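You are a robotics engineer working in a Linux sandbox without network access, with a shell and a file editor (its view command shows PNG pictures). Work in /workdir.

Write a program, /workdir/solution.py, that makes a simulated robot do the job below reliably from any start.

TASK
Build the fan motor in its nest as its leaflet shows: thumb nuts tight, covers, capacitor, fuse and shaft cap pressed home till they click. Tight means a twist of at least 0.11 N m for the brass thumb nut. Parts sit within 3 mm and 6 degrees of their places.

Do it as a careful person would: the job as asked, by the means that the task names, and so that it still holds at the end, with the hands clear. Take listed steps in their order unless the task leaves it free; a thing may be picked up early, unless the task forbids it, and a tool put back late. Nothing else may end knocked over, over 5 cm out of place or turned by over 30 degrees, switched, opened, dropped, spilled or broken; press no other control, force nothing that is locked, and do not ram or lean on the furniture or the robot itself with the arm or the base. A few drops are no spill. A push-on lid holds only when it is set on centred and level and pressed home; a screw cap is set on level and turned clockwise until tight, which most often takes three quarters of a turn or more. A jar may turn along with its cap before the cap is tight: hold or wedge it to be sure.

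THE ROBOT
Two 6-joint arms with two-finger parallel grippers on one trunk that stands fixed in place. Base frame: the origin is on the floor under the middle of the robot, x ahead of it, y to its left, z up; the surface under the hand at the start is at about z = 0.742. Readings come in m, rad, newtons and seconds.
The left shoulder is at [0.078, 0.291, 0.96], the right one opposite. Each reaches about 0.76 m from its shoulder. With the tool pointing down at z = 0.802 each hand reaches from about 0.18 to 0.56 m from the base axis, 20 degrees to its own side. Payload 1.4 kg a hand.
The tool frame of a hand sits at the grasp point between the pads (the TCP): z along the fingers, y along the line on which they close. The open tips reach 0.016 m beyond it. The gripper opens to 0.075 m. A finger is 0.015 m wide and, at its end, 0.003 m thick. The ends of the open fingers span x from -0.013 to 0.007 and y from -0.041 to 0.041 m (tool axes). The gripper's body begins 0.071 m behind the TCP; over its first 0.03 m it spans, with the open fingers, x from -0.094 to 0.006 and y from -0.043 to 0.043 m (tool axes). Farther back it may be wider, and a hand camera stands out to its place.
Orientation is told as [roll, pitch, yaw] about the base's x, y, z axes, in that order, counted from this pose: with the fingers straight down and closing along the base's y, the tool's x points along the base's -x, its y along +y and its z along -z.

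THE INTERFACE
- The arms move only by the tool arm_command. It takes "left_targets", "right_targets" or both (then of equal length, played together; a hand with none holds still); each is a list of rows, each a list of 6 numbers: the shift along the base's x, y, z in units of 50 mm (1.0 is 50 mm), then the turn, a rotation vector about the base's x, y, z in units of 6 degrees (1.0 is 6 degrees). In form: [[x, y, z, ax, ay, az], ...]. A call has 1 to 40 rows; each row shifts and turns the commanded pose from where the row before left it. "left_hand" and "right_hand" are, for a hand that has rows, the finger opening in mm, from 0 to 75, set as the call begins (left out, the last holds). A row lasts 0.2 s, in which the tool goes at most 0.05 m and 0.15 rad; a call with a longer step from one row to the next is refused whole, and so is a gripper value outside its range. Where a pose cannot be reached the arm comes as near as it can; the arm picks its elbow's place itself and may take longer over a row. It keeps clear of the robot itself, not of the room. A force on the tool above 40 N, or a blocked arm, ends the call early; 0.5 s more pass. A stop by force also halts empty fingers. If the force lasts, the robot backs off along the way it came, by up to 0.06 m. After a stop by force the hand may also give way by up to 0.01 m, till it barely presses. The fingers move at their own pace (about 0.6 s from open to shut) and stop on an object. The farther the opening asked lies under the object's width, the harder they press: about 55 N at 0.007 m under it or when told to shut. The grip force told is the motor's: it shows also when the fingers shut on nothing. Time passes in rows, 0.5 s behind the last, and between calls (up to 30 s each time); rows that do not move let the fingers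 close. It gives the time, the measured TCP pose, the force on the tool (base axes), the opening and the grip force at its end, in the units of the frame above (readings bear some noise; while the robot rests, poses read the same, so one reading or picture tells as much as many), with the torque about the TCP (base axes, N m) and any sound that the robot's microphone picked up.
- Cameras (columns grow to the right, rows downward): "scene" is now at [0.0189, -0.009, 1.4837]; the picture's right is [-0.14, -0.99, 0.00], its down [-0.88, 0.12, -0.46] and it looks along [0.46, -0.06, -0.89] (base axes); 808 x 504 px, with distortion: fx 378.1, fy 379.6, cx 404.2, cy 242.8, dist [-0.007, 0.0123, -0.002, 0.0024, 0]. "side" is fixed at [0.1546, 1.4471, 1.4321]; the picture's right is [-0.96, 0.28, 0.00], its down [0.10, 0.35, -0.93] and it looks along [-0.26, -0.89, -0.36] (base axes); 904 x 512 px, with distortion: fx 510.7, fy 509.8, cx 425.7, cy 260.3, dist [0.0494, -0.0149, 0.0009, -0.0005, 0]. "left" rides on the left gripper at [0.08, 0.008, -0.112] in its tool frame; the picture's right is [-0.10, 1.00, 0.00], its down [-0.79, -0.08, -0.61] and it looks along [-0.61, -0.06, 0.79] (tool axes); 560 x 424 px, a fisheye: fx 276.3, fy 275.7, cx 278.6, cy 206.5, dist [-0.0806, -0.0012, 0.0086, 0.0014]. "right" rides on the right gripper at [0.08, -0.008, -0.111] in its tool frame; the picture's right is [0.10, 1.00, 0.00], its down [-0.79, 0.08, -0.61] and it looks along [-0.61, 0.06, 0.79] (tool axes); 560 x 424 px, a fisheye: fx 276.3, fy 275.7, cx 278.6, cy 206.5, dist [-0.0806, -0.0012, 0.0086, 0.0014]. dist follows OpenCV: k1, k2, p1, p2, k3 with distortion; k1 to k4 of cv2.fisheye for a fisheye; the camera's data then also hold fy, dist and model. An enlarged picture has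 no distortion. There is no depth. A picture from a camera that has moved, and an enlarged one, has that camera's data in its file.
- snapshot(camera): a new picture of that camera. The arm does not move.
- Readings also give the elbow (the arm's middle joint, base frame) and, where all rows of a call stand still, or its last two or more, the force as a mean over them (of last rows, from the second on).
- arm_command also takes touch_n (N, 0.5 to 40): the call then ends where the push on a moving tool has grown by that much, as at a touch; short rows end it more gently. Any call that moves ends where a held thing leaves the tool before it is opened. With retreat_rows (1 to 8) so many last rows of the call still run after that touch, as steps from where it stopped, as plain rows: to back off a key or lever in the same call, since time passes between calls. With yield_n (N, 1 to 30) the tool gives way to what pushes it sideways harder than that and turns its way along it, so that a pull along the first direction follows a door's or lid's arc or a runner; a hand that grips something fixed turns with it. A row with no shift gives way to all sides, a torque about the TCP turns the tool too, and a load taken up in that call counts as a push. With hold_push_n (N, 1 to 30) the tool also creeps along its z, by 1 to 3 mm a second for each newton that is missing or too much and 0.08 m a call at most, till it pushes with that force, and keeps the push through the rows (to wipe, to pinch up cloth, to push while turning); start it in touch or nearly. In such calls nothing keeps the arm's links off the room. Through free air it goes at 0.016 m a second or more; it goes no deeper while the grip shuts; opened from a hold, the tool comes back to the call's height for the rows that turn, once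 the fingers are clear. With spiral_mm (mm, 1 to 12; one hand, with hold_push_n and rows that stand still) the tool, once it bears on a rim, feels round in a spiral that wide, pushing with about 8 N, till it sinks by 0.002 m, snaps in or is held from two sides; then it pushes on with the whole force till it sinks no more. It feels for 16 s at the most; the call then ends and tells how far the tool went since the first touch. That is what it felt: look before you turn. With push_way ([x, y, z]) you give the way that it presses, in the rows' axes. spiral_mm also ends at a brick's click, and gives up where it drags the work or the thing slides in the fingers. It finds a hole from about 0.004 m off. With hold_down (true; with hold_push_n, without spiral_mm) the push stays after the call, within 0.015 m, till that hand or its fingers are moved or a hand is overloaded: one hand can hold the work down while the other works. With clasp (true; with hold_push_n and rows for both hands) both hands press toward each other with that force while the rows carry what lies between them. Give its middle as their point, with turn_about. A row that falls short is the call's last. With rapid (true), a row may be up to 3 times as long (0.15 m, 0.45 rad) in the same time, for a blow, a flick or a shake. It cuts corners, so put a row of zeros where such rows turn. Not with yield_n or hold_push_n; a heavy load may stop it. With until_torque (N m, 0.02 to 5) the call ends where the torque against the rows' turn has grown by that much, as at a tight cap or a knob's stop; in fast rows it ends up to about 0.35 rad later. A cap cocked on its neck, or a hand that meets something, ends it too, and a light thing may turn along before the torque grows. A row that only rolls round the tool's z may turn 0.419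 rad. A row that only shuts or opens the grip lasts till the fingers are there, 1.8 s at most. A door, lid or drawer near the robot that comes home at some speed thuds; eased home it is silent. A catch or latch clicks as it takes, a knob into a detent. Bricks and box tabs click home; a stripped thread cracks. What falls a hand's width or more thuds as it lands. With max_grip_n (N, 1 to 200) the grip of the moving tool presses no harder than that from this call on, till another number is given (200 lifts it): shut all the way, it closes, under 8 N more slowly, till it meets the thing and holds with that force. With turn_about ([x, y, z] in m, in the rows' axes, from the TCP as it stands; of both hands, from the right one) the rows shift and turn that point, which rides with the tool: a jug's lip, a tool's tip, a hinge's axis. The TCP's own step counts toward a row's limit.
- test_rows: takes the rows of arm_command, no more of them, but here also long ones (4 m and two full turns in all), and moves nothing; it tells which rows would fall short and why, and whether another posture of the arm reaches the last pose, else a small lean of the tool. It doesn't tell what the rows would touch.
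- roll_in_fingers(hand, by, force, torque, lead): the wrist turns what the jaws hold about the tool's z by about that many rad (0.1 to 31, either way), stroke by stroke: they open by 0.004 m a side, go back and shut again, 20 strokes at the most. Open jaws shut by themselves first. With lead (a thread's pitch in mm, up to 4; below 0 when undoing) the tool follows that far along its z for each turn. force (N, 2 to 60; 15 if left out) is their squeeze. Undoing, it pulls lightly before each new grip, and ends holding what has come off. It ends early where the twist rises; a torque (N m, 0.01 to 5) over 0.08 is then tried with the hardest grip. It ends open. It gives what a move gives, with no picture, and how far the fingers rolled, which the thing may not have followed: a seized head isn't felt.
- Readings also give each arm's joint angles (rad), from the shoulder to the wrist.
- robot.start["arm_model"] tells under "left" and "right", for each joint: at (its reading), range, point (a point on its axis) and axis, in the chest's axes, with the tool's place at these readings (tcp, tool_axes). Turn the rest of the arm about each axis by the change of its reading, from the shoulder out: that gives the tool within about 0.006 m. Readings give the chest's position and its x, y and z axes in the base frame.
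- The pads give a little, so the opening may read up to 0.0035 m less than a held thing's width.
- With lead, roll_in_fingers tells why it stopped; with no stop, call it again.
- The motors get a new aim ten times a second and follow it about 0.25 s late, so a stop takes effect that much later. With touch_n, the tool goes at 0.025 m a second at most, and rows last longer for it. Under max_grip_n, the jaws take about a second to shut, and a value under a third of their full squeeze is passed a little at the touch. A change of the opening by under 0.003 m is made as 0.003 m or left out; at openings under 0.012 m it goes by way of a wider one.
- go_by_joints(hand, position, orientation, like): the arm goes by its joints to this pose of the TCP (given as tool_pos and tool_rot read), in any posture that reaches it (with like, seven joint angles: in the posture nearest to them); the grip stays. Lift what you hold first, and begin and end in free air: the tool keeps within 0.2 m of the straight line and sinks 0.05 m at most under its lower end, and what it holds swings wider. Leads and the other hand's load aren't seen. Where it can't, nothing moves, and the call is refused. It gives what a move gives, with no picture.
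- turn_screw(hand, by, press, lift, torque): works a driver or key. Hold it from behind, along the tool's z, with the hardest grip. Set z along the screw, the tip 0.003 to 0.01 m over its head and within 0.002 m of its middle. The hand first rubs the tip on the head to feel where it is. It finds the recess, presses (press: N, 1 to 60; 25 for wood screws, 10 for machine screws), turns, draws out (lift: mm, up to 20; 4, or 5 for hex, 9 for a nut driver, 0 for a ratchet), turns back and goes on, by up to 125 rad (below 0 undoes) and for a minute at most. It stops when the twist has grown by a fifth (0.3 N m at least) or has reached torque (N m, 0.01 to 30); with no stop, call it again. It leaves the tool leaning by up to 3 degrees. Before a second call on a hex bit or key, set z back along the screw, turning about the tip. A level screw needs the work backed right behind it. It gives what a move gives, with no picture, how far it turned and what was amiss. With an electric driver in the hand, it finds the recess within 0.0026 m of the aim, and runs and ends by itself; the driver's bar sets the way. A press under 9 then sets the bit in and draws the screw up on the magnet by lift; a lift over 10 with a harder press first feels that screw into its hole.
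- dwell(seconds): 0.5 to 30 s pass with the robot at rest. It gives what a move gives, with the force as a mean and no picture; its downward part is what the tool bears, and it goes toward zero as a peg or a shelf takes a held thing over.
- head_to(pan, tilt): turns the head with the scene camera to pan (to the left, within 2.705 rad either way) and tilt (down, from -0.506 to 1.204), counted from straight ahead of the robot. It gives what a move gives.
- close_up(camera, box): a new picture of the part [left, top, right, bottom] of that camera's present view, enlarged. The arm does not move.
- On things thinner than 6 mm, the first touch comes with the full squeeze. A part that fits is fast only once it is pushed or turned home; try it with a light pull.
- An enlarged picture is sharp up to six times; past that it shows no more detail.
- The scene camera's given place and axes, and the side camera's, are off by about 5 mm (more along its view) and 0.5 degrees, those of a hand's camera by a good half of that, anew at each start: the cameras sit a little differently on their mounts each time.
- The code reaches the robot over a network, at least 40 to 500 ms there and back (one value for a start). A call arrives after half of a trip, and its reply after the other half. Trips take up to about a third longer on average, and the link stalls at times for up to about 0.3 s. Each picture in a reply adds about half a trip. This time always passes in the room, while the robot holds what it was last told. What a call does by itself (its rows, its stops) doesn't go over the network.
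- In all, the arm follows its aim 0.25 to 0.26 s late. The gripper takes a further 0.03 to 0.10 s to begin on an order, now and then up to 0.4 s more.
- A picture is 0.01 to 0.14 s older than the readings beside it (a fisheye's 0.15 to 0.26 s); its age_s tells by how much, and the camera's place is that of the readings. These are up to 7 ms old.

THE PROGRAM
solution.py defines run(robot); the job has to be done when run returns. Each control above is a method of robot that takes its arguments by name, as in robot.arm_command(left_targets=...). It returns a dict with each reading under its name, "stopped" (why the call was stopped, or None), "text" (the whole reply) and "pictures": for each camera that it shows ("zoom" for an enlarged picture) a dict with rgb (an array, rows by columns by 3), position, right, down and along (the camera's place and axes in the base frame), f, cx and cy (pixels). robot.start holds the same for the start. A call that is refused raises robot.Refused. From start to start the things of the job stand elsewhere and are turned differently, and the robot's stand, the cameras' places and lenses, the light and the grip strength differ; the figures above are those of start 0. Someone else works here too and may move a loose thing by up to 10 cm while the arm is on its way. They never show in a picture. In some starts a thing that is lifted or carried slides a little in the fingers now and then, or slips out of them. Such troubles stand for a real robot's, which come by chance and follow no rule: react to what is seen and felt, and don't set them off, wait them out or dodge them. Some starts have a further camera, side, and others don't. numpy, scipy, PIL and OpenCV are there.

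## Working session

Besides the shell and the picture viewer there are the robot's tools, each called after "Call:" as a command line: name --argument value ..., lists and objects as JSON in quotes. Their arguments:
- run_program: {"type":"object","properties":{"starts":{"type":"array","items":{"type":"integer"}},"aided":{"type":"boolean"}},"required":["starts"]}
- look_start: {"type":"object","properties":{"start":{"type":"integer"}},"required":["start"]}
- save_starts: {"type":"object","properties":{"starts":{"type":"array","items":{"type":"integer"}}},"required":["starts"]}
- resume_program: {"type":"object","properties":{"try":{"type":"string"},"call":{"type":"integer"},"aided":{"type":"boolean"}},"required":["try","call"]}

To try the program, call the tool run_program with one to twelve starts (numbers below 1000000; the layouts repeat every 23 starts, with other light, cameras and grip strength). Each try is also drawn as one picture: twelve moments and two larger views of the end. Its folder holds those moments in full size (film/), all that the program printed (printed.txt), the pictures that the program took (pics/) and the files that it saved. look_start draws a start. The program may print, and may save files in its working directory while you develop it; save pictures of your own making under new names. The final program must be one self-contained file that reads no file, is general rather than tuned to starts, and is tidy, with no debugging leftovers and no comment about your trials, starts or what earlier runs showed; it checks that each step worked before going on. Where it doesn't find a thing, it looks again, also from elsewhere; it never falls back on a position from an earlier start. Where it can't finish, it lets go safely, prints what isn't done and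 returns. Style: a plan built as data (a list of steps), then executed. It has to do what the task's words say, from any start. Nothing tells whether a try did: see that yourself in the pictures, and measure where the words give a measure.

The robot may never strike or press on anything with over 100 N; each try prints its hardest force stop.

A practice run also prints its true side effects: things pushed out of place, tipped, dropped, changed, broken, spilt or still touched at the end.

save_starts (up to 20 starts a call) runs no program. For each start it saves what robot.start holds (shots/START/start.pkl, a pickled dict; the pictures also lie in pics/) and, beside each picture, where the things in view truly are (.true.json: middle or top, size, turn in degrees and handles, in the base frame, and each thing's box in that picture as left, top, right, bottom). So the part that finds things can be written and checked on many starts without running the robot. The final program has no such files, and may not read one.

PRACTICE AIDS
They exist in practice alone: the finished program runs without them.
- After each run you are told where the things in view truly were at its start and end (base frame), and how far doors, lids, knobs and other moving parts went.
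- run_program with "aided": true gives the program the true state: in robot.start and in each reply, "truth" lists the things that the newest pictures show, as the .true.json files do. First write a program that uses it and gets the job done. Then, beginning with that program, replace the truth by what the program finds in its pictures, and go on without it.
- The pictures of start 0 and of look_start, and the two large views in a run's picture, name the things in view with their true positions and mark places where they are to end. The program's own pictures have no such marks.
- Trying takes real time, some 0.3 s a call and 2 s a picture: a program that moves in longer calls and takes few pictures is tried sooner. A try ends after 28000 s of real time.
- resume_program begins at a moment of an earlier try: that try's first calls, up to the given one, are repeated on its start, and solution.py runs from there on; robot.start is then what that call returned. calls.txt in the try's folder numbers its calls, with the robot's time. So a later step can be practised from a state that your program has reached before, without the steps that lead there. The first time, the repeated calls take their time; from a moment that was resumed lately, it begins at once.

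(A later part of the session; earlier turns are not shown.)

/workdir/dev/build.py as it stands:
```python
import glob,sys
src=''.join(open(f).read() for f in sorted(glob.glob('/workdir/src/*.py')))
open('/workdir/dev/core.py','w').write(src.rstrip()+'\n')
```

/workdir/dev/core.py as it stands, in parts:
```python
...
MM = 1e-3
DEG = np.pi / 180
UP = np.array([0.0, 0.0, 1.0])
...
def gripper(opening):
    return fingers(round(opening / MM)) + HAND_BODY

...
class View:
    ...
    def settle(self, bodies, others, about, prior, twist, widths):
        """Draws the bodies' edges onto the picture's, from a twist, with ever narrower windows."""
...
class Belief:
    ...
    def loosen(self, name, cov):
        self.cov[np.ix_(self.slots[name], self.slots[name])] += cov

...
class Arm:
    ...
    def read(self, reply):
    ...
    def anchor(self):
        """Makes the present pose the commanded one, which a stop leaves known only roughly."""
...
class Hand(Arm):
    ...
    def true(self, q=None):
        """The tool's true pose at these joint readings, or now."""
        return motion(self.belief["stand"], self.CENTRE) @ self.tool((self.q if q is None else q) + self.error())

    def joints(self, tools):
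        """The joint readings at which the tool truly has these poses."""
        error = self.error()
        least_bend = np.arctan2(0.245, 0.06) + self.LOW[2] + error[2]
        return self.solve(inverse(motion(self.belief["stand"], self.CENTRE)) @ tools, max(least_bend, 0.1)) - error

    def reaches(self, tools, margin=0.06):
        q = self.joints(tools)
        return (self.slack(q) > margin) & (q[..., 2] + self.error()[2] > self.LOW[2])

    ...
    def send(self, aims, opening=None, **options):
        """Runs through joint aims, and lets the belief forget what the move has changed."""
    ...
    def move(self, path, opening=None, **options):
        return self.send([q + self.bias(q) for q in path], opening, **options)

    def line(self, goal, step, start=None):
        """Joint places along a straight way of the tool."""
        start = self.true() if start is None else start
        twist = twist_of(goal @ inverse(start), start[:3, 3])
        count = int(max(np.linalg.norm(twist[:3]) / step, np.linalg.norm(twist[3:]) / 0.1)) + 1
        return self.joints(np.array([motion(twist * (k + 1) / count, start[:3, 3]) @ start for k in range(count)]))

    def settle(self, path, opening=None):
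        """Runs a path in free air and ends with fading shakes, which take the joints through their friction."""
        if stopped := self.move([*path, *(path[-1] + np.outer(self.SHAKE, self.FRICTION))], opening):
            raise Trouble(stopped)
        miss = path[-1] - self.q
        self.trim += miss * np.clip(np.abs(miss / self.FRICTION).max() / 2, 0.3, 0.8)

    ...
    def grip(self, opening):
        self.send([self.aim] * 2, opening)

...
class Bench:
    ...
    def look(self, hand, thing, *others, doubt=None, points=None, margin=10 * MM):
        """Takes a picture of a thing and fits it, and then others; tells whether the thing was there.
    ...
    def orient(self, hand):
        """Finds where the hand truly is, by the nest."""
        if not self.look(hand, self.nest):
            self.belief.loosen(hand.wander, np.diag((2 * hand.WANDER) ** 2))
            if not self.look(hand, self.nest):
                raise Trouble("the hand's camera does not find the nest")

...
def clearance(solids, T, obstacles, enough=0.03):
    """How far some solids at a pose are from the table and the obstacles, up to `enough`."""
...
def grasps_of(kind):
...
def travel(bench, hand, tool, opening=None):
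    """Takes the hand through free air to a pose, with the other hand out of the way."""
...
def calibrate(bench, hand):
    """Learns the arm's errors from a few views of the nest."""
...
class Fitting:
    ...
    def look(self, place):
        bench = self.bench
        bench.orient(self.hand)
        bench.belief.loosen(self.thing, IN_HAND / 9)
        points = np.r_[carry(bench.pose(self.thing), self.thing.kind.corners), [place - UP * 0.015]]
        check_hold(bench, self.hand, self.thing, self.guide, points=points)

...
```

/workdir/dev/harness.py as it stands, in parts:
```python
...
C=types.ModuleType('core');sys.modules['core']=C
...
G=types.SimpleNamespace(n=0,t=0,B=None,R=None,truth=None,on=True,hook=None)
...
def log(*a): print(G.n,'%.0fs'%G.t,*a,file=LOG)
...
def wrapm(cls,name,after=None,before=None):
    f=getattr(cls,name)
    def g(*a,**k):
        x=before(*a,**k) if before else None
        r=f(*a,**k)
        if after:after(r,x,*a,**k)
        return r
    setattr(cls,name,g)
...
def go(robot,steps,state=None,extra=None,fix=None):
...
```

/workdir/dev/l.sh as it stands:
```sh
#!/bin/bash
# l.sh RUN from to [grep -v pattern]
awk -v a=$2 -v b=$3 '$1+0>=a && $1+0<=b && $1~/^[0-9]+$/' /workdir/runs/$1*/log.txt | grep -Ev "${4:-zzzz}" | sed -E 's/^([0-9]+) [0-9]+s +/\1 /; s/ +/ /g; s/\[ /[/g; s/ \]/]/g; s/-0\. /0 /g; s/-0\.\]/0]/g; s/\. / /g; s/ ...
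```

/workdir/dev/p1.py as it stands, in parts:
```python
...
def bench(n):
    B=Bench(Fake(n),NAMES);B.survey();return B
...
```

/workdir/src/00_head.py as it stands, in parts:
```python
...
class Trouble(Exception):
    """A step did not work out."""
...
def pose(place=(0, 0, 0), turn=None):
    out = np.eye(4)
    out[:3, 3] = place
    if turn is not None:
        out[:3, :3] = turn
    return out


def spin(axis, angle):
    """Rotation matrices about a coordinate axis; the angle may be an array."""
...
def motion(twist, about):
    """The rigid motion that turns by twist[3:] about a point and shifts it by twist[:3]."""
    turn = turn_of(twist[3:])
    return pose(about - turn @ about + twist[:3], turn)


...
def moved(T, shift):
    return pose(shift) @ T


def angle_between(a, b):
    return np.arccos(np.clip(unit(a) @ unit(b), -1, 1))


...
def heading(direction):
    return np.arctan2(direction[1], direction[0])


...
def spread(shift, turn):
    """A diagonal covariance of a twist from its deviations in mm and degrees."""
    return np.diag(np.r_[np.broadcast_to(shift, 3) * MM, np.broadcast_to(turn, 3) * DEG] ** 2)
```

```bash
cd /workdir; cat src/55_bench.py src/65_travel.py
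```

```text
# ---------------------------------------------------------------- the bench: where things are

@dataclass(eq=False)
class Thing:
    name: str
    kind: Kind
    holder: object = None
    lost: bool = True
    built: bool = False
    clicked: bool = False
    strain: object = None       # how the fingers squash it
    fitting: object = None      # how it was set in


class Bench:
    """The nest, the things round it and the hands. The nest, as first seen, fixes the frame."""

    ON_TABLE = spread((3, 3, 0.3), (0.4, 0.4, 3))

    def __init__(self, robot, names):
        self.robot, self.belief = robot, Belief()
        self.belief.set("stand", np.zeros(6), spread((7, 7, 1), (0.1, 0.1, 0.8)))
        self.hands = [Hand(robot, side, self.belief) for side in ("left", "right")]
        self.nest = Thing("nest", NEST, built=True)
        self.things = [self.nest, *(Thing(name, KINDS[name]) for name in [*names, "stand"])]
        self.built = [self.nest]
        self.frame = robot.start["pictures"]["scene"]["rgb"].shape[1::-1]
        self.leaflet = self.clutter = self.free = None

    def pose(self, thing):
        return thing.holder.true() @ self.belief[thing] if thing.holder else self.belief[thing]

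    def put(self, thing, T, cov, holder=None):
        self.belief.set(thing, T, cov)
        thing.holder, thing.lost, thing.strain = holder, False, np.eye(4)

    def present(self, but=()):
        return [thing for thing in self.things if not thing.lost and thing not in but]

    def nearest_loose(self, name):
        loose = [thing for thing in self.present() if thing.name == name and not thing.built]
        if not loose:
            raise Trouble(f"no {name} is in sight")
        return min(loose, key=lambda thing: np.linalg.norm((self.pose(thing) - self.pose(self.nest))[:3, 3]))

    def last_built(self, name):
        return [thing for thing in self.built if thing.name == name][-1]

    def perched(self, thing):
        """Whether a thing is known to sit on the work, where the head camera does not look for it."""
        return not thing.lost and carry(self.pose(thing), thing.kind.corners)[:, 2].min() > TABLE_Z + 8 * MM

    def bodies(self, things):
        return [(thing.kind.solids, self.pose(thing) @ thing.strain) for thing in things]

    # ------------------------------------------------------------ looking from the head

    def overview(self):
        """The table as the head camera sees it, stitched from four enlarged pictures."""
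        boxes = [np.array([u, v, u + 1 / 3, v + 1 / 3]) * (self.frame * 2) for u in (0.17, 0.497) for v in (0.2, 0.525)]
        picture = stitch([self.robot.close_up(camera="scene", box=box.tolist())["pictures"]["zoom"] for box in boxes])
        return Survey(View(picture, camera_of(picture)), white_balance(picture["rgb"]))

    def survey(self):
        """Finds the nest if it is not known yet, and every loose thing anew."""
        survey = self.overview()
        if self.nest.lost:
            found = survey.find([NEST], [], survey.seen)
            if not found:
                raise Trouble("the nest is not in sight")
            T = found[0].pose
            self.put(self.nest, NEST.resting(T[:3, 3], heading(T[:3, 0]), False), spread(0.01, 0.001))
            self.leaflet = survey.leaflet(found[0].pose)
        loose = [thing for thing in self.things if not thing.built and not thing.holder and not self.perched(thing)]
        for thing in loose:
            thing.lost = True
        self.search(survey, loose)
        self.search(survey, [thing for thing in loose if thing.lost], toppled=True)
        self.chart(survey)

    def fixed(self):
        return [([LEAFLET], self.leaflet), ([SHELF], np.eye(4))]

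    def search(self, survey, things, toppled=False):
        """Looks for lost things on the table round the nest."""
        area = np.linalg.norm(survey.cells - self.pose(self.nest)[:3, 3], axis=-1) < 0.48
        known = self.bodies(self.present()) + self.fixed()
        things = list(things)
        for one in survey.find([thing.kind for thing in things], known, area, toppled):
            thing = next(thing for thing in things if thing.kind is one.kind)
            things.remove(thing)
            self.put(thing, one.pose, self.ON_TABLE)

    def chart(self, survey):
        """Notes the free mat, and as clutter whatever else stands on it."""
        view = survey.view
        mat = survey.blur(survey.mat, 2 * MM) > 0.35
        hull = cv2.convexHull(cv2.findNonZero(cv2.erode(np.uint8(mat), np.ones((15, 15)))))
        table = cv2.fillConvexPoly(np.zeros(mat.shape, np.uint8), hull, 1) > 0
        known = cv2.dilate(survey.flatten(view.silhouette(self.bodies(self.present()))), np.ones((11, 11))) > 0
        hidden = cv2.dilate(survey.flatten(view.silhouette(self.fixed())), np.ones((11, 11))) > 0
        bare = np.maximum(survey.mat, survey.likeness(survey.flat, WOOD))
        clutter = (survey.blur(bare, 2 * MM) < 0.25) & table & survey.seen & ~known & ~hidden
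        clutter &= np.linalg.norm(survey.cells - self.pose(self.nest)[:3, 3], axis=-1) < 0.55
        cells = survey.cells[::3, ::3][clutter[::3, ::3]]
        heights = np.clip(survey.blur(clutter, 12 * MM)[::3, ::3][clutter[::3, ::3]] * 0.1, 0.015, 0.055)
        self.clutter = np.vstack([cells + np.outer(heights * share, UP) for share in (0.5, 1)])
        room = cv2.distanceTransform(np.uint8(table & ~clutter & ~hidden & survey.seen), cv2.DIST_L2, 5) * survey.CELL
        even = cv2.erode(np.uint8(mat | known), np.ones((15, 15))) > 0
        self.free = np.c_[survey.cells[::5, ::5][even[::5, ::5]], room[::5, ::5][even[::5, ::5]]]

    # ------------------------------------------------------------ looking from a hand

    def group(self, thing):
        """The thing; the nest comes with the square parts that are built onto it."""
        return [one for one in self.present() if one.built and one.kind.turns] if thing is self.nest else [thing]

    def in_the_way(self, hand, view, thing):
        """The bodies that could hide a part of the thing."""
        def cone(one):
            ray = carry(self.pose(one), one.kind.middle) - view.eye
            return ray, np.arcsin(min(1, one.kind.radius / np.linalg.norm(ray)))

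        ray, width = cone(thing)
        near = [one for one in self.present(self.group(thing)) if angle_between(cone(one)[0], ray) < cone(one)[1] + width]
        return self.bodies(near) + [(gripper(hand.width)[:3], hand.true())]

    def match(self, hand, view, thing):
        """Fits a thing to a hand's picture; also gives how its pose there hangs on the belief, and its spread."""
        view.camera, T = hand.camera(), self.pose(thing)
        about = carry(T, thing.kind.middle)
        rates = self.belief.rates([*hand.errors, thing], lambda: twist_of(
            view.camera @ inverse(hand.camera()) @ self.pose(thing) @ inverse(T), about))
        prior = rates @ self.belief.cov @ rates.T + spread(0.1, 0.1)
        reach = 3 * np.sqrt(np.linalg.eigvalsh(prior[:3, :3])[-1])
        search = reach if reach * view.f / np.linalg.norm(about - view.eye) > 14 else 0
        return view.fit(self.bodies(self.group(thing)), self.in_the_way(hand, view, thing), about, prior, search), rates, prior

    def study(self, hand, view, thing, need=0.5):
        """Lets the belief learn from a hand's picture of a thing, if enough of its edges are there."""
        fit, rates, prior = self.match(hand, view, thing)
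        if fit.support < need:
            return False
        ray = np.r_[fit.about - view.eye, 0, 0, 0] * 0.08 * MM / thing.kind.bulk.half.max()
        blur = np.eye(6) + fit.gain @ (spread(0.08, 0.1) + np.outer(ray, ray))
        gain = np.linalg.solve(blur, fit.gain)
        mean = twist_of(fit.motion, fit.about)
        mean = prior @ np.linalg.solve(np.eye(6) + gain @ prior, np.linalg.solve(blur, (np.linalg.inv(prior) + fit.gain) @ mean))
        self.belief.absorb(rates, prior, mean, gain)
        return True

    def look(self, hand, thing, *others, doubt=None, points=None, margin=10 * MM):
        """Takes a picture of a thing and fits it, and then others; tells whether the thing was there.

        If it does not fit as expected, it is sought once more with `doubt` added to its pose.
        """
        view = hand.picture(carry(self.pose(thing), thing.kind.corners) if points is None else points, margin)
        seen = self.study(hand, view, thing)
        if not seen and doubt is not None:
            self.belief.loosen(thing, doubt)
            seen = self.study(hand, view, thing)
        for other in others:
            self.study(hand, view, other)
        return seen

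    def orient(self, hand):
        """Finds where the hand truly is, by the nest."""
        if not self.look(hand, self.nest):
            self.belief.loosen(hand.wander, np.diag((2 * hand.WANDER) ** 2))
            if not self.look(hand, self.nest):
                raise Trouble("the hand's camera does not find the nest")

    def aim_camera(self, hand):
        """Finds how the camera sits on the hand, by the open fingers."""
        T = hand.true()
        view = hand.picture(carry(T, np.vstack([wire.corners for wire in OPEN_FINGERS])), 10 * MM)
        rates = self.belief.rates([hand.mount], lambda: twist_of(view.camera @ inverse(hand.camera()), T[:3, 3]))
        prior = rates @ self.belief.cov @ rates.T + spread(0.1, 0.05)
        fit = view.fit([(OPEN_FINGERS, T)], [], T[:3, 3], prior, 10 * MM)
        if fit.support > 0.7:
            self.belief.absorb(rates, prior, twist_of(fit.motion, T[:3, 3]), fit.gain)
        return fit.support > 0.7

    # ------------------------------------------------------------ room

    def obstacles(self, but=()):
        """Points on everything that a hand must keep off, each with the distance to keep from it."""
        clouds = [(carry(self.pose(thing), thing.kind.skin), 0 if thing.built or not thing.kind.holds else 2 * MM)
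                  for thing in self.present(but) if not thing.holder]
        clouds += [(carry(self.leaflet, LEAFLET_FACE), 8 * MM), (SHELF_EDGE, 15 * MM), (self.clutter, 3 * MM)]
        return np.vstack([np.c_[points, np.full(len(points), keep)] for points, keep in clouds])


def clearance(solids, T, obstacles, enough=0.03):
    """How far some solids at a pose are from the table and the obstacles, up to `enough`."""
    gap = enough
    for solid in solids:
        corners = carry(T, solid.corners)
        low, high = corners.min(0) - enough - 0.015, corners.max(0) + enough + 0.015
        near = obstacles[obstacles[:, 2] > low[2]]
        near = near[(near[:, 0] > low[0]) & (near[:, 0] < high[0]) & (near[:, 1] > low[1]) & (near[:, 1] < high[1])]
        gaps = solid.distance((near[:, :3] - T[:3, 3]) @ T[:3, :3]) - near[:, 3]
        gap = min(gap, corners[:, 2].min() - TABLE_Z, gaps.min(initial=enough))
    return gap


# ---------------------------------------------------------------- getting about

def route(bench, hand, goal, opening):
    """Joint places from here to the goal's that keep the hand and its load off everything."""
    solids = gripper(max(opening or 0, hand.width))
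    solids += [Hull(carry(bench.belief[thing], thing.kind.corners) / MM) for thing in bench.things if thing.holder is hand]
    obstacles = bench.obstacles()
    ends = [hand.true(), hand.true(goal)]
    room = 0.025 if hand.calibrated else 0.05
    gaps = [clearance(solids, T, obstacles, room) for T in ends]

    def by_way_of(height, back):
        vias = [moved(T, UP * max(height - T[2, 3], 0) + back * unit((hand.base - T[:3, 3]) * [1, 1, 0])) for T in ends]
        knots = [hand.q, *np.clip(hand.joints(np.array(vias)), hand.LOW + 0.05, hand.HIGH - 0.05), goal]
        return np.vstack([np.linspace(a, b, int(np.abs(b - a).max() / 0.01) + 2)[1:] for a, b in zip(knots, knots[1:])])

    def paced(path):
        """The path in steps that are short near its ends, and how far each lies from the ends."""
        tools = hand.true(np.r_[[hand.q], path])
        turns = np.linalg.norm(vector_of(tools[1:, :3, :3] @ tools[:-1, :3, :3].transpose(0, 2, 1)), axis=1)
        way = np.cumsum(np.maximum(np.linalg.norm(np.diff(tools[:, :3, 3], axis=0), axis=1), 0.3 * turns))
        pace = np.clip(0.008 + 0.4 * np.minimum(way, way[-1] - way), 0, 0.037)
        rows = np.cumsum(np.diff(way, prepend=0) / pace)
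        picks = np.searchsorted(rows, np.linspace(0, rows[-1], int(rows[-1]) + 2)[1:]).clip(0, len(path) - 1)
        return path[picks], np.c_[way, way[-1] - way][picks]

    lowest = min(T[2, 3] for T in ends)
    paths = [paced(by_way_of(lowest + rise, back)) for rise in np.arange(0, 0.25, 0.03) for back in (0, 0.04, 0.1)]
    best = np.inf, None
    for path, away in sorted(paths, key=lambda one: len(one[0])):
        harm = 0
        for T, need in zip(hand.true(path), np.minimum((gaps + 0.25 * away).min(1) - 2 * MM, room)):
            harm += max(0, need - clearance(solids, T, obstacles, room)) ** 2
            if harm > best[0]:
                break
        if harm < best[0]:
            best = harm, path
        if harm == 0:
            break
    return best[1]


def travel(bench, hand, tool, opening=None):
    """Takes the hand through free air to a pose, with the other hand out of the way."""
    if not hand.reaches(tool, -0.03):
        raise Trouble("a place is out of reach")
    for other in bench.hands:
        if other is not hand:
            park(bench, other)
    hand.settle(route(bench, hand, hand.joints(tool), opening), opening)


def park(bench, hand):
    if np.abs(hand.q - hand.rest).max() > 0.1:
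        hand.move(route(bench, hand, hand.rest, None))


def vantage(bench, hand, point, distance, swivel, pitch):
    """A free tool pose from which the hand's camera looks at a point, as near as can be to the one described."""
    radial, mount = heading(point - hand.base), hand.belief[hand.mount]
    tries = np.array(list(itertools.product(np.arange(0, 0.2, 0.03), np.arange(-1.2, 1.3, 0.2), np.arange(-0.3, 1.5, 0.1))))
    tries = tries[np.argsort(np.abs(tries - [0, swivel, pitch]) @ [8, 1, 1])]
    turns = spin(2, radial + tries[:, 1]) @ spin(1, -tries[:, 2]) @ DOWN
    tools = np.tile(np.eye(4), (len(tries), 1, 1))
    tools[:, :3, :3] = turns
    tools[:, :3, 3] = point - turns @ mount[:3, 3] - turns @ mount[:3, 2] * (distance + tries[:, :1])
    obstacles, room = bench.obstacles(), 0.025 if hand.calibrated else 0.055
    for tool in tools[hand.reaches(tools, 0.1)]:
        if clearance(gripper(0.05), tool, obstacles, room) >= room:
            return tool
    raise Trouble("the hand finds no place to look from")


def calibrate(bench, hand):
    """Learns the arm's errors from a few views of the nest."""
    hand.settle([hand.rest], 75 * MM)
    bench.aim_camera(hand)
    for view in ((0.32, 0, 0), (0.27, -0.9, 0.4), (0.27, 0.9, 0.2)):
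        travel(bench, hand, vantage(bench, hand, bench.pose(bench.nest)[:3, 3], *view), 50 * MM)
        bench.orient(hand)
        hand.calibrated = True
```

```bash
cd /workdir; cat src/70_skills.py src/72_fitting.py src/90_plan.py; python - <<'E'
import json,glob
print(open(glob.glob('/workdir/shots/0/pics/*scene*.true.json')[0]).read()[:700])
E
```

```text
# ---------------------------------------------------------------- taking and setting down

IN_HAND = spread((1.5, 0.4, 1.5), (1, 3, 1))


def standoff(kind, grasp):
    """How far back along the fingers the hand is clear of a thing that it is to take."""
    return np.clip(0.03 - carry(inverse(grasp), kind.corners)[:, 2].min(), 0.035, 0.09)


def take(bench, thing, plan):
    """Grips a thing as planned and lifts it."""
    hand, kind = plan.hand, thing.kind
    back = pose(-UP * standoff(kind, plan.grasp))
    travel(bench, hand, bench.pose(thing) @ plan.grasp @ back, plan.opening)
    for _ in range(3):
        if not bench.look(hand, thing, doubt=bench.ON_TABLE * 4, margin=20 * MM):
            raise Trouble(f"the {thing.name} is not where it was")
        over = bench.pose(thing) @ plan.grasp @ back
        if np.linalg.norm((over - hand.true())[:3, 3]) < 3 * MM:
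            break
        hand.settle(hand.line(over, 0.01))
    hand.glide(bench.pose(thing) @ plan.grasp)
    hand.home_in(PAD, carry(bench.pose(thing) @ plan.grasp, PAD), 1.5 * MM)
    hand.grip(plan.width - kind.squash * MM)
    if not -7 * MM < hand.width - plan.width < 2 * MM:
        let_go(bench, hand, plan.opening, 0.035)
        raise Trouble(f"the fingers did not close on the {thing.name}")
    held = inverse(hand.true()) @ bench.pose(thing)
    middle = carry(held, kind.middle)
    bench.put(thing, moved(held, [0, -middle[1], 0]), IN_HAND, hand)
    hand.burden = kind.weight, middle
    if kind.squash < 10:
        across, share = np.r_[held[1, :3], 0], hand.width / plan.width
        thing.strain = np.diag([share ** -0.6, share ** -0.6, 1, 1]) + np.outer(across, across) * (share - share ** -0.6)
    hand.settle(hand.line(moved(hand.true(), UP * 0.035), 0.008))
    check_hold(bench, hand, thing)


def check_hold(bench, hand, thing, *others, points=None):
    """Sees how a thing sits in the fingers, also if it has swung about between them."""
    if bench.look(hand, thing, *others, doubt=IN_HAND * 9, points=points):
        return
    held = bench.belief[thing]
    if hand.width > min(thing.kind.jaws) * MM / 2:
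        view = hand.picture(carry(hand.true(), PAD[None]), 2 * thing.kind.radius)
        tried = []
        for swing in np.radians(np.arange(-90, 91, 15)):
            bench.belief.set(thing, motion(np.r_[0, 0, 0, 0, swing, 0], PAD) @ held, spread((4, 0.5, 4), (2, 7, 2)))
            tried.append((bench.match(hand, view, thing)[0].support, swing))
        bench.belief.set(thing, motion(np.r_[0, 0, 0, 0, max(tried)[1], 0], PAD) @ held, spread((4, 0.5, 4), (2, 7, 2)))
        if bench.study(hand, view, thing, 0.6):
            return
    bench.belief.set(thing, held, IN_HAND * 9)
    raise Trouble(f"the {thing.name} is not in the fingers")


def let_go(bench, hand, opening, rise, doubt=spread(0.7, 1)):
    """Opens the fingers and draws the hand straight up."""
    for thing in bench.things:
        if thing.holder is hand:
            bench.put(thing, bench.pose(thing), doubt)
    hand.burden = None
    hand.send([hand.q + hand.bias(hand.q)] * 2)
    hand.grip(opening)
    hand.glide(moved(hand.true(), UP * rise))


def set_aside(bench, thing, plan, unseen=False):
    """Sets a held thing down on the mat."""
    hand = plan.hand
    goal = plan.tool @ inverse(plan.grasp)
    travel(bench, hand, moved(goal, UP * 0.02) @ inverse(bench.belief[thing]))
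    if not unseen:
        bench.belief.loosen(thing, IN_HAND)
        check_hold(bench, hand, thing)
    hand.glide(moved(goal, -UP * 4 * MM) @ inverse(bench.belief[thing]))
    let_go(bench, hand, plan.width + 14 * MM, 0.035)
    bench.put(thing, moved(goal, (bench.pose(thing) - goal)[:3, 3] * [1, 1, 0]), bench.ON_TABLE)


def fetch(bench, thing, goals):
    """Gets a thing into a hand, so that it can be brought to one of its goals."""
    for _ in range(7):
        plan = plan_carry(bench, thing, goals)
        if plan is None:
            raise Trouble(f"no grasp brings the {thing.name} to its place")
        if not plan.hand.calibrated:
            calibrate(bench, plan.hand)
            continue
        take(bench, thing, plan)
        if plan.final:
            plan = plan_held(bench, thing, goals)
        if plan.final:
            return plan
        set_aside(bench, thing, plan)
    raise Trouble(f"the {thing.name} was taken up too often")


def clear_hands(bench):
    """Puts down what the hands hold and takes them out of the way."""
    for thing in bench.present():
        hand = thing.holder
        for unseen in (False, True):
            if thing.holder and hand.width > min(thing.kind.jaws) * MM / 2:
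                with tolerated():
                    set_aside(bench, thing, plan_held(bench, thing), unseen)
        if thing.holder and hand.width <= min(thing.kind.jaws) * MM / 2:
            thing.holder, thing.lost, hand.burden = None, True, None
    for hand in bench.hands:
        park(bench, hand)


# ---------------------------------------------------------------- fitting a part

class Fitting:
    """A held part on its way down into its seat."""

    OFFSETS = np.array([(0, 0), (0, 0), (1.3, 0), (-1.3, 0), (0, 1), (0, -1), (2.4, 0), (-2.4, 0), (1.2, 1.2), (-1.2, -1.2),
                        (1.2, -1.2), (-1.2, 1.2)]) * MM

    def __init__(self, bench, thing, step, plan):
        self.bench, self.thing, self.step, self.plan, self.hand = bench, thing, step, plan, plan.hand
        self.goal = plan.tool @ inverse(plan.grasp)
        self.seat = pose(carry(bench.pose(bench.nest), np.array(step.seat) * MM), self.goal[:3, :3])
        self.drops = self.goal[2, 3] > self.seat[2, 3] + MM
        self.guide = bench.last_built(step.guide)
        self.widest = min(0.45 * thing.kind.bulk.half.min(), 7 * MM)

    @property
    def point(self):
        return self.bench.belief[self.thing][:3, 3]

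    def foot(self):
        return self.bench.pose(self.thing)[:3, 3]

    def height(self):
        return self.foot()[2] - TABLE_Z

    def target(self, height, guided=False):
        """The place of the part's foot at a height over the table; if guided, on the axis of the part that it meets."""
        place = np.r_[self.goal[:2, 3], TABLE_Z + height]
        if guided and self.guide is not self.bench.nest:
            place[:2] = carry(self.bench.pose(self.guide), UP * self.guide.kind.height)[:2]
        return place

    def tool(self, place):
        return pose(place, self.goal[:3, :3]) @ inverse(self.bench.belief[self.thing])

    def look(self, place):
        bench = self.bench
        bench.orient(self.hand)
        bench.belief.loosen(self.thing, IN_HAND / 9)
        points = np.r_[carry(bench.pose(self.thing), self.thing.kind.corners), [place - UP * 0.015]]
        check_hold(bench, self.hand, self.thing, self.guide, points=points)

    def line_up(self, height):
        for _ in range(4):
            self.look(self.target(height, True))
            over = self.target(height + 8 * MM, True)
            if clearance(gripper(self.hand.width), self.tool(self.goal[:3, 3]), self.bench.obstacles(), 0) < -4 * MM:
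                raise Trouble(f"the {self.thing.name} has moved in the fingers")
            tilt = np.linalg.norm(vector_of(self.bench.pose(self.thing) @ inverse(self.goal)))
            if np.linalg.norm((self.foot() - over) * [1, 1, 0.5]) < 3.5 * MM and tilt < 2 * DEG:
                break
            self.hand.settle(self.hand.line(self.tool(over), 0.01))

    def enter(self, gate, depth, guided):
        """Rubs the part about on the rim of a gate until it sinks in."""
        hand, extra = self.hand, np.zeros(3)
        sight = spin(2, heading(self.foot() - hand.camera()[:3, 3]))[:, :2]
        lead = hand.line(self.tool(self.target(gate - MM, guided)), 3 * MM)
        for k, offset in enumerate(np.tile(self.OFFSETS, (2, 1))):
            place = self.target(gate - MM, guided) + sight @ offset
            hand.rub(self.tool(place + extra), self.point, 1.2 + 0.05 * k, min((2 + k) * MM, self.widest), lead)
            self.look(place)
            aside = np.linalg.norm((self.foot() - self.target(gate, guided))[:2])
            if aside < 4 * MM and self.height() < gate - depth:
                return
            if aside < 4 * MM or self.height() > gate + MM:
                lead, extra = (), np.clip(extra + (place - self.foot()) * [0.5, 0.5, 0], -4 * MM, 4 * MM)
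            else:
                over = self.tool(self.target(gate + 8 * MM, guided))
                hand.glide(moved(hand.true(), UP * (gate + 8 * MM - self.height())))
                lead = [*hand.line(over, 3 * MM), *hand.line(self.tool(place), 3 * MM, over)]
        raise Trouble(f"the {self.thing.name} does not go in")

    def lower(self, height, force):
        """Lets the part down to a height, where it bears on what it meets."""
        tool = self.tool(self.target(height))
        self.hand.rub(tool, self.point, force, force * 2 * MM, self.hand.line(tool, 3 * MM))

    def run(self):
        gates, end = np.array(self.step.gates) * MM, self.goal[2, 3] - TABLE_Z
        top = max(self.step.top * MM, end)
        travel(self.bench, self.hand, self.tool(self.target(top + 12 * MM, True)))
        try:
            self.line_up(top)
            for k, gate in enumerate(gates[gates > end + 2 * MM]):
                self.enter(gate, min(2 * MM, (gate - end) / 2), k == 0)
            self.lower(end, 0 if self.drops else 2)
        except Trouble:
            self.hand.glide(moved(self.hand.true(), UP * max(0, top + 12 * MM - self.height())))
            raise

    def inspect(self):
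        """Looks at the part once it is let go; tells how far over its seat it is, and how much it leans."""
        bench, hand, thing = self.bench, self.hand, self.thing
        hand.settle([hand.q])
        bench.orient(hand)
        bench.put(thing, self.seat, spread((0.8, 0.8, 2), (2, 2, 1)))
        if not bench.look(hand, thing, doubt=spread(3, 6)):
            thing.lost = True
            raise Trouble(f"the {thing.name} is not in its seat")
        return self.foot()[2] - self.seat[2, 3], angle_between(bench.pose(thing)[:3, 2], UP)

    def thumb(self, most):
        """Presses on the part, which was let go, with the fingertips."""
        bench, hand, turn = self.bench, self.hand, self.plan.tool[:3, :3]
        opening, height = np.array(self.thing.kind.thumb) * MM
        tip = FINGERTIPS[np.argmin(FINGERTIPS @ turn[2])]
        touch = pose(carry(bench.pose(self.thing), UP * height) - turn @ tip, turn)
        if np.linalg.norm((touch - hand.true())[:3, 3]) > 0.05:
            travel(bench, hand, moved(touch, UP * 0.06), self.plan.opening)
        hand.settle(hand.line(moved(touch, UP * 8 * MM), 0.008))
        hand.grip(opening)
        bench.orient(hand)
        hand.sounds = ""
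        hand.rub(touch, tip, 1.5, 0, hand.line(touch, 3 * MM))
        self.press(touch, tip, most)
        hand.grip(self.plan.opening)
        hand.glide(moved(touch, UP * 0.02))

    def press(self, tool, point, most):
        """Pushes a point of the tool down ever harder, until there is a click; then eases off."""
        hand, force = self.hand, 0
        while force < most and not hand.clicked():
            force = 0 if hand.push(tool, point, np.linspace(force, force + 4, 4)[1:]) else force + 4
            if not force:
                break
        hand.push(tool, point, np.linspace(force, 0, 4))
        self.thing.clicked |= hand.clicked()


# ---------------------------------------------------------------- the plan

@dataclass
class Place:
    """Fetch a part and set it into its seat."""
    part: str
    seat: tuple             # where its foot ends, in the nest's frame (mm)
    gates: tuple            # heights of its foot at which it has to find a way in (mm)
    guide: str = "nest"     # what it meets at the first gate
    over: float = 0.0       # the height of what it must be lifted over, if that is above the first gate (mm)
    drops: tuple = (0,)     # how far over its seat it may be let go, where the fingers cannot follow (mm)
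    tight: bool = False     # whether it has to be pushed in

    def __str__(self):
        return f"set the {self.part} in"

    @property
    def top(self):
        return max(self.over, self.gates[0])

    def goals(self, bench):
        seat = bench.pose(bench.nest) @ pose(np.array(self.seat) * MM)
        return [(moved(seat, UP * drop * MM), (self.top - self.seat[2] - drop + 14) * MM, drop / 3) for drop in self.drops]

    def do(self, bench):
        thing = bench.nearest_loose(self.part)
        plan = fetch(bench, thing, self.goals(bench))
        plan.hand.sounds = ""
        fitting = thing.fitting = Fitting(bench, thing, self, plan)
        fitting.run()
        if self.tight and not fitting.drops:
            fitting.press(fitting.tool(fitting.seat[:3, 3]), fitting.point, 24)
        let_go(bench, plan.hand, plan.opening, 0.025)
        height, lean = fitting.inspect()
        if height > (12 if self.tight else 2.5) * MM or lean > 5 * DEG:
            raise Trouble(f"the {self.part} does not sit right")
        thing.built = True
        bench.built.append(thing)


@dataclass
class Press:
    """Press a part home, if it is not yet: till it clicks or, if it has no catch, till it is seen to be down."""
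    part: str
    clicks: bool = True

    def __str__(self):
        return f"press the {self.part} home"

    def do(self, bench):
        thing = bench.last_built(self.part)
        for most in (28, 32, 36, None):
            if thing.clicked if self.clicks else thing.fitting.foot()[2] - thing.fitting.seat[2, 3] < 1.5 * MM:
                return
            if most is None:
                raise Trouble(f"the {self.part} does not go home")
            thing.fitting.thumb(most)
            thing.fitting.inspect()


@dataclass
class Screw:
    """Screw the nut that was set on last down tight."""
    seat: tuple

    def __str__(self):
        return "screw the thumb nut tight"

    def do(self, bench):
        screw_down(bench, bench.last_built("nut"), carry(bench.pose(bench.nest), np.array(self.seat) * MM))


SHAFT_TOP = 149.3
PLAN = [
    Place("fuse", (-66, 0, 13), (17,), tight=True), Press("fuse"),
    Place("capacitor", (66, 0, 13), (17,), tight=True), Press("capacitor"),
    Place("bush", (0, 0, 13), (23,), tight=True), Press("bush", clicks=False),
    Place("felt ring", (0, 0, 13), (33,), drops=(10, 14)),
    Place("black cover", (0, 0, 13), (29,), "felt ring", drops=(0, 3, 6, 10), tight=True), Press("black cover"),
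    Place("spacer", (0, 0, 35.5), (38,), "black cover"),
    Place("stator", (0, 0, 38), (88,)),
    Place("rotor", (0, 0, 14.3), (47.5,), "spacer", over=80),
    Place("spacer", (0, 0, 70), (SHAFT_TOP,), "rotor", drops=(0, 4, 8)),
    Place("shield", (0, 0, 68), (133.5, 100), "rotor"),
    *(step for x, y in POSTS for step in (Place("nut", (x, y, 92.3), (100,)), Screw((x, y, 86.8)))),
    Place("bush", (0, 0, 86.8), (SHAFT_TOP, 96.7), "rotor", tight=True), Press("bush", clicks=False),
    Place("felt ring", (0, 0, 86.8), (106.8,), "rotor", over=SHAFT_TOP, drops=(10, 14)),
    Place("blue cover", (0, 0, 86.8), (128.8, 102.8), "rotor", over=SHAFT_TOP, drops=(0, 3, 6, 10), tight=True),
    Press("blue cover"),
    Place("shaft cap", (0, 0, 130.5), (SHAFT_TOP,), "rotor", tight=True), Press("shaft cap"),
]


def prepare(robot):
    bench = Bench(robot, [step.part for step in PLAN if isinstance(step, Place)])
    for hand in bench.hands:
        hand.move([hand.rest])
    bench.survey()
    return bench


def perform(bench, step):
    """Does a step, with a fresh look at the table after each mishap; tells whether it worked."""
    for _ in range(5):
        with tolerated():
            step.do(bench)
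            return True
        clear_hands(bench)
        bench.survey()
    return False


def run(robot):
    bench = prepare(robot)
    for k, step in enumerate(PLAN):
        if not perform(bench, step):
            print("Not done:", "; ".join(map(str, PLAN[k:])))
            break
    clear_hands(bench)
{"time_s": 0.0, "things": [{"name": "stator", "centre": [0.415, 0.197, 0.763], "size": [0.08, 0.08, 0.042], "yaw": 93.0, "tilt": 0, "foot_top_z": [0.742, 0.784], "box": [262, 226, 303, 267]}, {"name": "rotor", "centre": [0.228, -0.089, 0.809], "size": [0.045, 0.045, 0.135], "yaw": 179.0, "tilt": 0, "foot_top_z": [0.742, 0.877], "box": [419, 291, 443, 322]}, {"name": "front motor shield", "centre": [0.378, -0.149, 0.756], "size": [0.08, 0.08, 0.029], "yaw": -91.0, "tilt": 0, "foot_top_z": [0.742, 0.771], "box": [425, 224, 468, 263]}, {"name": "bronze bush", "centre": [0.33, 0.227, 0.752], "size": [0.016, 0.016, 0.02], "yaw": -24.0, "tilt": 0, "foot_top_z": [0.742, 0.762], "box": [263, 281, 27
```

```bash
cd /workdir; cat > src/75_screw.py <<'E'


# ---------------------------------------------------------------- screwing a nut down

TIGHT = 0.15        # N m
NUT_OPENING = 26 * MM
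STROKE_STEP = 7.5 * DEG


def widest_stroke(bench, nut, seat):
    """The hand that can turn a nut farthest in one go, its pose at the stroke's start, and the stroke's angle."""
    grasps, yaws = grasps_of(nut.kind), np.arange(np.pi, -np.pi, -STROKE_STEP)
    obstacles = bench.obstacles([nut])
    obstacles = obstacles[(obstacles[:, 2] > seat[2] + 2 * MM) & (np.linalg.norm((obstacles[:, :3] - seat)[:, :2], axis=1) > 4 * MM)]
    best = -np.inf, None, None, 0
    for hand, lean in itertools.product(bench.hands, range(12)):
        tools = np.array([pose(seat, spin(2, heading(seat - hand.base) + yaw)) @ grasps.tools[33 + lean] for yaw in yaws])
        free = hand.reaches(np.array([tools, pose(UP * 0.03) @ tools]), 0.1).all(0)
        free[free] = [clearance(gripper(NUT_OPENING), tool, obstacles, 0.005) > 4 * MM for tool in tools[free]]
        for run in np.split(np.arange(len(free)), np.nonzero(np.diff(free))[0] + 1):
            run = run[max(0, len(run) - 25) // 2:][:25]
            merit = np.log(len(run)) - 0.02 * lean - 0.25 * (hand is not nut.fitting.hand)
            if free[run[0]] and len(run) > 3 and merit > best[0]:
                best = merit, hand, tools[run[0]], (len(run) - 1) * STROKE_STEP
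    if best[1] is None:
        raise Trouble("no hand can turn the nut")
    return best[1:]


def turn_nut(hand, start, seat, sweep, angle):
    """Strokes a nut clockwise by up to an angle; tells whether it came to withstand the twist.

    A quick stroke that is stopped springs back and takes the nut along, so two slow ones have to confirm it.
    """
    def arc(end, step):
        return hand.joints(np.array([motion(np.r_[0, 0, 0, -UP * turn], seat) @ start for turn in np.arange(0, end + step / 2, step)]))

    quick, slow, firm = arc(sweep, STROKE_STEP), arc(min(sweep, 6 * STROKE_STEP), STROKE_STEP / 5), 0
    while (angle > 0 or firm) and firm < 3:
        hand.grip(0)
        if abs(hand.width - 17 * MM) > 2 * MM:
            break
        stopped = hand.move(slow if firm else quick, until_torque=TIGHT)
        angle, firm = angle - sweep, firm + 1 if "torque" in (stopped or "") else 0
        hand.grip(NUT_OPENING)
        hand.settle(quick[np.abs(quick - hand.q).sum(1).argmin()::-1])
        if np.linalg.norm((hand.true() - start)[:3, 3]) > 5 * MM:
            break
    hand.grip(NUT_OPENING)
    return firm == 3


def screw_down(bench, nut, seat):
    """Turns a nut until it is tight, and sees between whiles how far it has gone down."""
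    hand, start, sweep = widest_stroke(bench, nut, seat)
    if not hand.calibrated:
        calibrate(bench, hand)
    over, tight = moved(start, UP * 0.024), False
    travel(bench, hand, over, NUT_OPENING)
    for _ in range(12):
        bench.orient(hand)
        bench.belief.loosen(nut, spread((0.1, 0.1, 3), 0.3))
        if not bench.look(hand, nut, doubt=spread((0.5, 0.5, 3), 2)):
            raise Trouble("the nut is not on its post")
        if tight and bench.pose(nut)[2, 3] - seat[2] < 1.5 * MM:
            return
        hand.settle(hand.line(start, 6 * MM))
        tight = turn_nut(hand, start, seat, sweep, 4 * 2 * np.pi)
        lifted = moved(hand.true(), UP * (over - hand.true())[2, 3])
        hand.settle([*hand.line(lifted, 6 * MM), *hand.line(over, 0.01, lifted)])
    raise Trouble("the nut does not come tight")
E
python dev/build.py
cat > solution.py <<'E'
import sys;sys.path.insert(0,'/workdir/dev')
from harness import *
def fix(B):
    for h in B.hands:h.read(G.R.start);h.anchor()
    h=B.hands[1];h.send([h.aim],.026,max_grip_n=200)
    def tr(r,x,h,o):
        G.R.snapshot(camera='scene');log('TRUTH',o,'Tz',h.wrench[5],[(t['centre'][2],t['yaw']) for t in G.truth if 'nut' in t['name'] and t['centre'][2]>.8])
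    wrapm(C.Hand,'grip',tr)
    s=C.turn_nut
    def t(hand,start,seat,sweep,angle):
        r=s(hand,start,seat,sweep,2*np.pi);log('RESULT',r)
        for k in range(3):
            q=hand.joints(np.array([motion(np.r_[0,0,0,-UP*a],seat)@start for a in np.arange(0,sweep,.13)]))
            hand.settle(q);hand.grip(0);hand.move(q[::-1]);hand.grip(.026)
        hand.settle(q[:1])
        r=s(hand,start,seat,sweep,5*np.pi);log('RESULT',r)
        raise SystemError
    C.turn_nut=t
def run(robot):
    go(robot,[21],state=('tmp',340),fix=fix)
E
```

```text
(no output)
```

Call:
resume_program --try "022_start0" --call 340 --aided true

```text
start 0: the program ran to its end; ended at 985 s after 73 calls; force stops 0; side effects: none; picture: runs/028_start0/film.png
truly, at the start (base frame, m): stator middle [0.415, 0.197, 0.763], turned 93.0 degrees; rotor middle [0.228, -0.089, 0.809], turned 179.0 degrees; front motor shield middle [0.378, -0.149, 0.756], turned -91.0 degrees; bronze bush middle [0.33, 0.227, 0.752], turned -24.0 degrees; felt ring middle [0.327, 0.165, 0.75], turned 34.0 degrees; red spacer middle [0.456, -0.113, 0.748], turned -16.0 degrees; bronze bush middle [0.535, 0.214, 0.752], turned -158.0 degrees; felt ring middle [0.258, 0.174, 0.75], turned -10.0 degrees; red spacer middle [0.49, 0.253, 0.748], turned -175.0 degrees; brass thumb nut middle [0.524, 0.01, 0.749], turned 156.0 degrees; brass thumb nut middle [0.532, -0.271, 0.749], turned -44.0 degrees; brass thumb nut middle [0.5, -0.114, 0.749], turned 82.0 degrees; brass thumb nut middle [0.311, -0.07, 0.749], turned 128.0 degrees; black bearing cover middle [0.31, 0.086, 0.754], turned -167.0 degrees; blue bearing cover middle [0.259, -0.18, 0.754], turned 12.0 degrees;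 black capacitor middle [0.289, 0.002, 0.751], turned 65.0 degrees
truly, at the end (base frame, m): stator middle [0.439, 0.016, 0.801], turned 90.0 degrees; rotor middle [0.439, 0.016, 0.824], turned 173.0 degrees; front motor shield middle [0.439, 0.016, 0.824], turned -90.0 degrees; bronze bush middle [0.33, 0.227, 0.752], turned -24.0 degrees; felt ring middle [0.258, 0.174, 0.75], turned -10.0 degrees; brass thumb nut middle [0.524, 0.01, 0.749], turned 156.0 degrees; brass thumb nut middle [0.5, -0.114, 0.749], turned 82.0 degrees; brass thumb nut middle [0.408, -0.016, 0.836], turned 122.0 degrees; black bearing cover middle [0.44, 0.016, 0.768], turned 150.0 degrees; blue bearing cover middle [0.259, -0.18, 0.754], turned 12.0 degrees; black capacitor middle [0.289, 0.002, 0.751], turned 65.0 degrees; white thermal fuse middle [0.413, -0.262, 0.749], turned -53.0 degrees; yellow shaft cap middle [0.539, -0.081, 0.75], turned -162.0 degrees; rear motor frame middle [0.44, 0.016, 0.796], turned -90.0 degrees; drilled block middle [0.515, -0.179, 0.764], turned 90.0 degrees; fan motor leaflet middle [0.682, 0.002, 0.875], turned -87.0 degrees
FAIL at call 413 SystemError()
```

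```bash
cd /workdir; dev/l.sh 028 340 420 "see nest|turn_nut.grip|t.grip" | sed 's/; the commanded.*//; s/STOPPED stopped//' | cut -c1-110
```

```text
343 r go.fix 1 tcp [421.3 -21.4 856.4] F [0.1 0.3 0] w27.3 g0
343 ==== STEP 21 screw the thumb nut tight
344 r travel.settle 22 tcp [419.1 -19.4 873.2] F [-0.5 0.1 0.1] w27.3 g0
346 see nut ok sup 0.85 n197 d [-0.7 0.3 -0.3] [0.1 -0.3 0] at [31 -30.8 87.5] tilt [-0.3 1] yaw 89.7
347 r screw_down.settle 19 tcp [420.8 -17.3 852.5] F [-0.1 0.6 0] w27.3 g0
349 TEXT taken
349 TRUTH 0 Tz 0.01 [(0.836, 165.0)]
350  in row 8 (right hand): the torque grew by the amount asked
351 r t.turn_nut 25 tcp [417.5 -17.9 851.6] F [0.5 0 -0.1] w16.5 g55
353 TEXT taken
353 TRUTH 0.026000000000000002 Tz -0.02 [(0.836, 127.0)]
354 r turn_nut.settle 22 tcp [419.8 -20 850.7] F [0.1 -0.2 -0.3] w26.7 g0
356 TEXT taken
356 TRUTH 0 Tz 0.03 [(0.836, 127.0)]
357 r t.turn_nut 31 tcp [416.6 -19.2 849.6] F [2.4 1.7 1.1] w16.5 g55
359 TEXT taken
359 TRUTH 0.026000000000000002 Tz 0.0 [(0.836, 125.0)]
360 r turn_nut.settle 22 tcp [417.6 -21.8 848.3] F [0 -0.5 -0.1] w26.4 g0
362 TEXT taken
362 TRUTH 0.026000000000000002 Tz 0.0 [(0.836, 125.0)]
362 RESULT False
363 r t.settle 40 tcp [409.2 -9 849.6] F [0.4 1.8 0.8] w26.4 g0
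365 TEXT taken
365 TRUTH 0 Tz 0.03 [(0.836, 125.0)]
366 r screw_down.t 25 tcp [420 -19.9 849] F [-2.9 -2.4 -0.3] w16.8 g55
368 TEXT taken
368 TRUTH 0.026 Tz -0.06 [(0.836, -60.0)]
369 r t.settle 40 tcp [409.5 -9 848.3] F [0.6 1.2 -0.5] w26.7 g0
371 TEXT taken
371 TRUTH 0 Tz 0.0 [(0.836, -60.0)]
372 r screw_down.t 25 tcp [420.2 -20.1 848.2] F [-3.6 0.2 0.2] w16.5 g55
374 TEXT taken
374 TRUTH 0.026 Tz -0.03 [(0.836, 119.0)]
375 r t.settle 40 tcp [410 -9.7 849.9] F [-0.8 -0.2 -1.4] w26.7 g0
377 TEXT taken
377 TRUTH 0 Tz -0.01 [(0.836, 119.0)]
378 r screw_down.t 25 tcp [420.5 -20.3 849.6] F [-2.5 -1.8 0.5] w16.5 g54
380 TEXT taken
380 TRUTH 0.026 Tz 0.0 [(0.837, -62.0)]
381 r t.settle 16 tcp [419.9 -17.7 848.6] F [0.5 0.8 0] w26.7 g0
383 TEXT taken
383 TRUTH 0 Tz -0.02 [(0.837, -62.0)]
384 r t.turn_nut 25 tcp [411.7 -9.3 848.9] F [-1.5 -2.9 -1] w16.5 g55
386 TEXT taken
386 TRUTH 0.026000000000000002 Tz 0.03 [(0.836, 118.0)]
387 r turn_nut.settle 40 tcp [421.9 -18.2 852.4] F [1.6 0.7 -0.1] w26.7 g0
389 TEXT taken
389 TRUTH 0 Tz 0.01 [(0.836, 118.0)]
390 r t.turn_nut 25 tcp [410.9 -8.2 852.3] F [-0.6 -1.3 0.9] w16.5 g55
392 TEXT taken
392 TRUTH 0.026000000000000002 Tz 0.01 [(0.836, -60.0)]
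393 r turn_nut.settle 40 tcp [421.3 -19.2 851] F [-0.3 0 -0.5] w26.4 g0
395 TEXT taken
395 TRUTH 0 Tz -0.01 [(0.836, -60.0)]
396 r t.turn_nut 25 tcp [409.9 -7.7 851.2] F [-0.9 -2.3 -0.5] w16.5 g55
398 TEXT taken
398 TRUTH 0.026000000000000002 Tz -0.01 [(0.836, 128.0)]
399 r turn_nut.settle 40 tcp [421.3 -19.3 852.3] F [-0.1 0.4 0.5] w26.7 g0
401 TEXT taken
401 TRUTH 0 Tz 0.03 [(0.836, 128.0)]
402 r t.turn_nut 25 tcp [408.5 -6.2 852.7] F [-1.4 -1.7 0.1] w16.5 g55
404 TEXT taken
404 TRUTH 0.026000000000000002 Tz 0.04 [(0.836, 123.0)]
405 r turn_nut.settle 40 tcp [419.5 -18.8 849.3] F [-0.5 -0.7 0.2] w26.4 g0
407 TEXT taken
407 TRUTH 0 Tz 0.03 [(0.836, 123.0)]
408 r t.turn_nut 25 tcp [407.6 -5.3 851.4] F [-0.1 -0.8 -0.2] w16.2 g54
410 TEXT taken
410 TRUTH 0.026000000000000002 Tz 0.03 [(0.836, 122.0)]
411 r turn_nut.settle 40 tcp [419.9 -19.3 849.6] F [-0.9 -0.2 0.3] w26.1 g0
413 TEXT taken
413 TRUTH 0.026000000000000002 Tz 0.01 [(0.836, 122.0)]
413 RESULT False
413 Traceback (most recent call last):
```

```bash
cd /workdir
cat > solution.py <<'E'
import sys;sys.path.insert(0,'/workdir/dev')
from harness import *
def fix(B):
    for h in B.hands:h.read(G.R.start);h.anchor()
    h=B.hands[1];h.send([h.aim],.026,max_grip_n=200)
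    def yaw():
        G.R.snapshot(camera='scene');return [t['yaw'] for t in G.truth if 'nut' in t['name'] and t['centre'][2]>.8]
    def t(h,start,seat,sweep,angle):
        Q=lambda a,b,s=7.5:h.joints(np.array([motion(np.r_[0,0,0,-UP*x*DEG],seat)@start for x in np.linspace(a,b,int(abs(b-a)/s)+1)]))
        at=[0]
        def to(a): h.grip(.026);h.settle(Q(at[0],a));at[0]=a
        def turn(a,s=7.5,**k):
            r=h.move(Q(at[0],a,s),**k);q=Q(0,180,1);at[0]=int(np.abs(q-h.q).sum(1).argmin()) if r else a;return r
        log('X lean',angle_between(start[:3,2],-UP)/DEG)
        to(60);h.grip(0)
        for a in range(64,130,4):
            turn(a,4);log('X in',a,h.wrench[3:]*100,h.wrench[:3],yaw() if a%12==0 else '')
        h.grip(.026);to(100);h.grip(0)
        for a in range(98,70,-2):
            turn(a,2);log('X out',a,h.wrench[3:]*100,h.wrench[:3],yaw() if a%6==0 else '')
        for g in (10,20,35,200):
            to(100);h.send([h.aim]*2,0,max_grip_n=200);turn(40);h.grip(.026);y=yaw();h.send([h.aim]*6,0,max_grip_n=g);turn(170);log('X grip',g,h.squeeze,h.wrench[3:]*100,y,yaw())
        for tq in (.12,.1,.08,.06,.04):
            to(0);h.grip(0);r=turn(180,until_torque=tq);log('X tight',tq,bool(r),at,h.wrench[5])
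        for k in range(5):
            to(180);h.grip(0);turn(0)
        for tq in (.1,.08,.06,.04):
            to(0);h.grip(0);r=turn(180,until_torque=tq);log('X free',tq,bool(r),at,h.wrench[5])
        h.grip(.026)
        raise SystemError
    C.turn_nut=t
def run(robot):
    go(robot,[21],state=('tmp',340),fix=fix)
E
```

```text
(no output)
```

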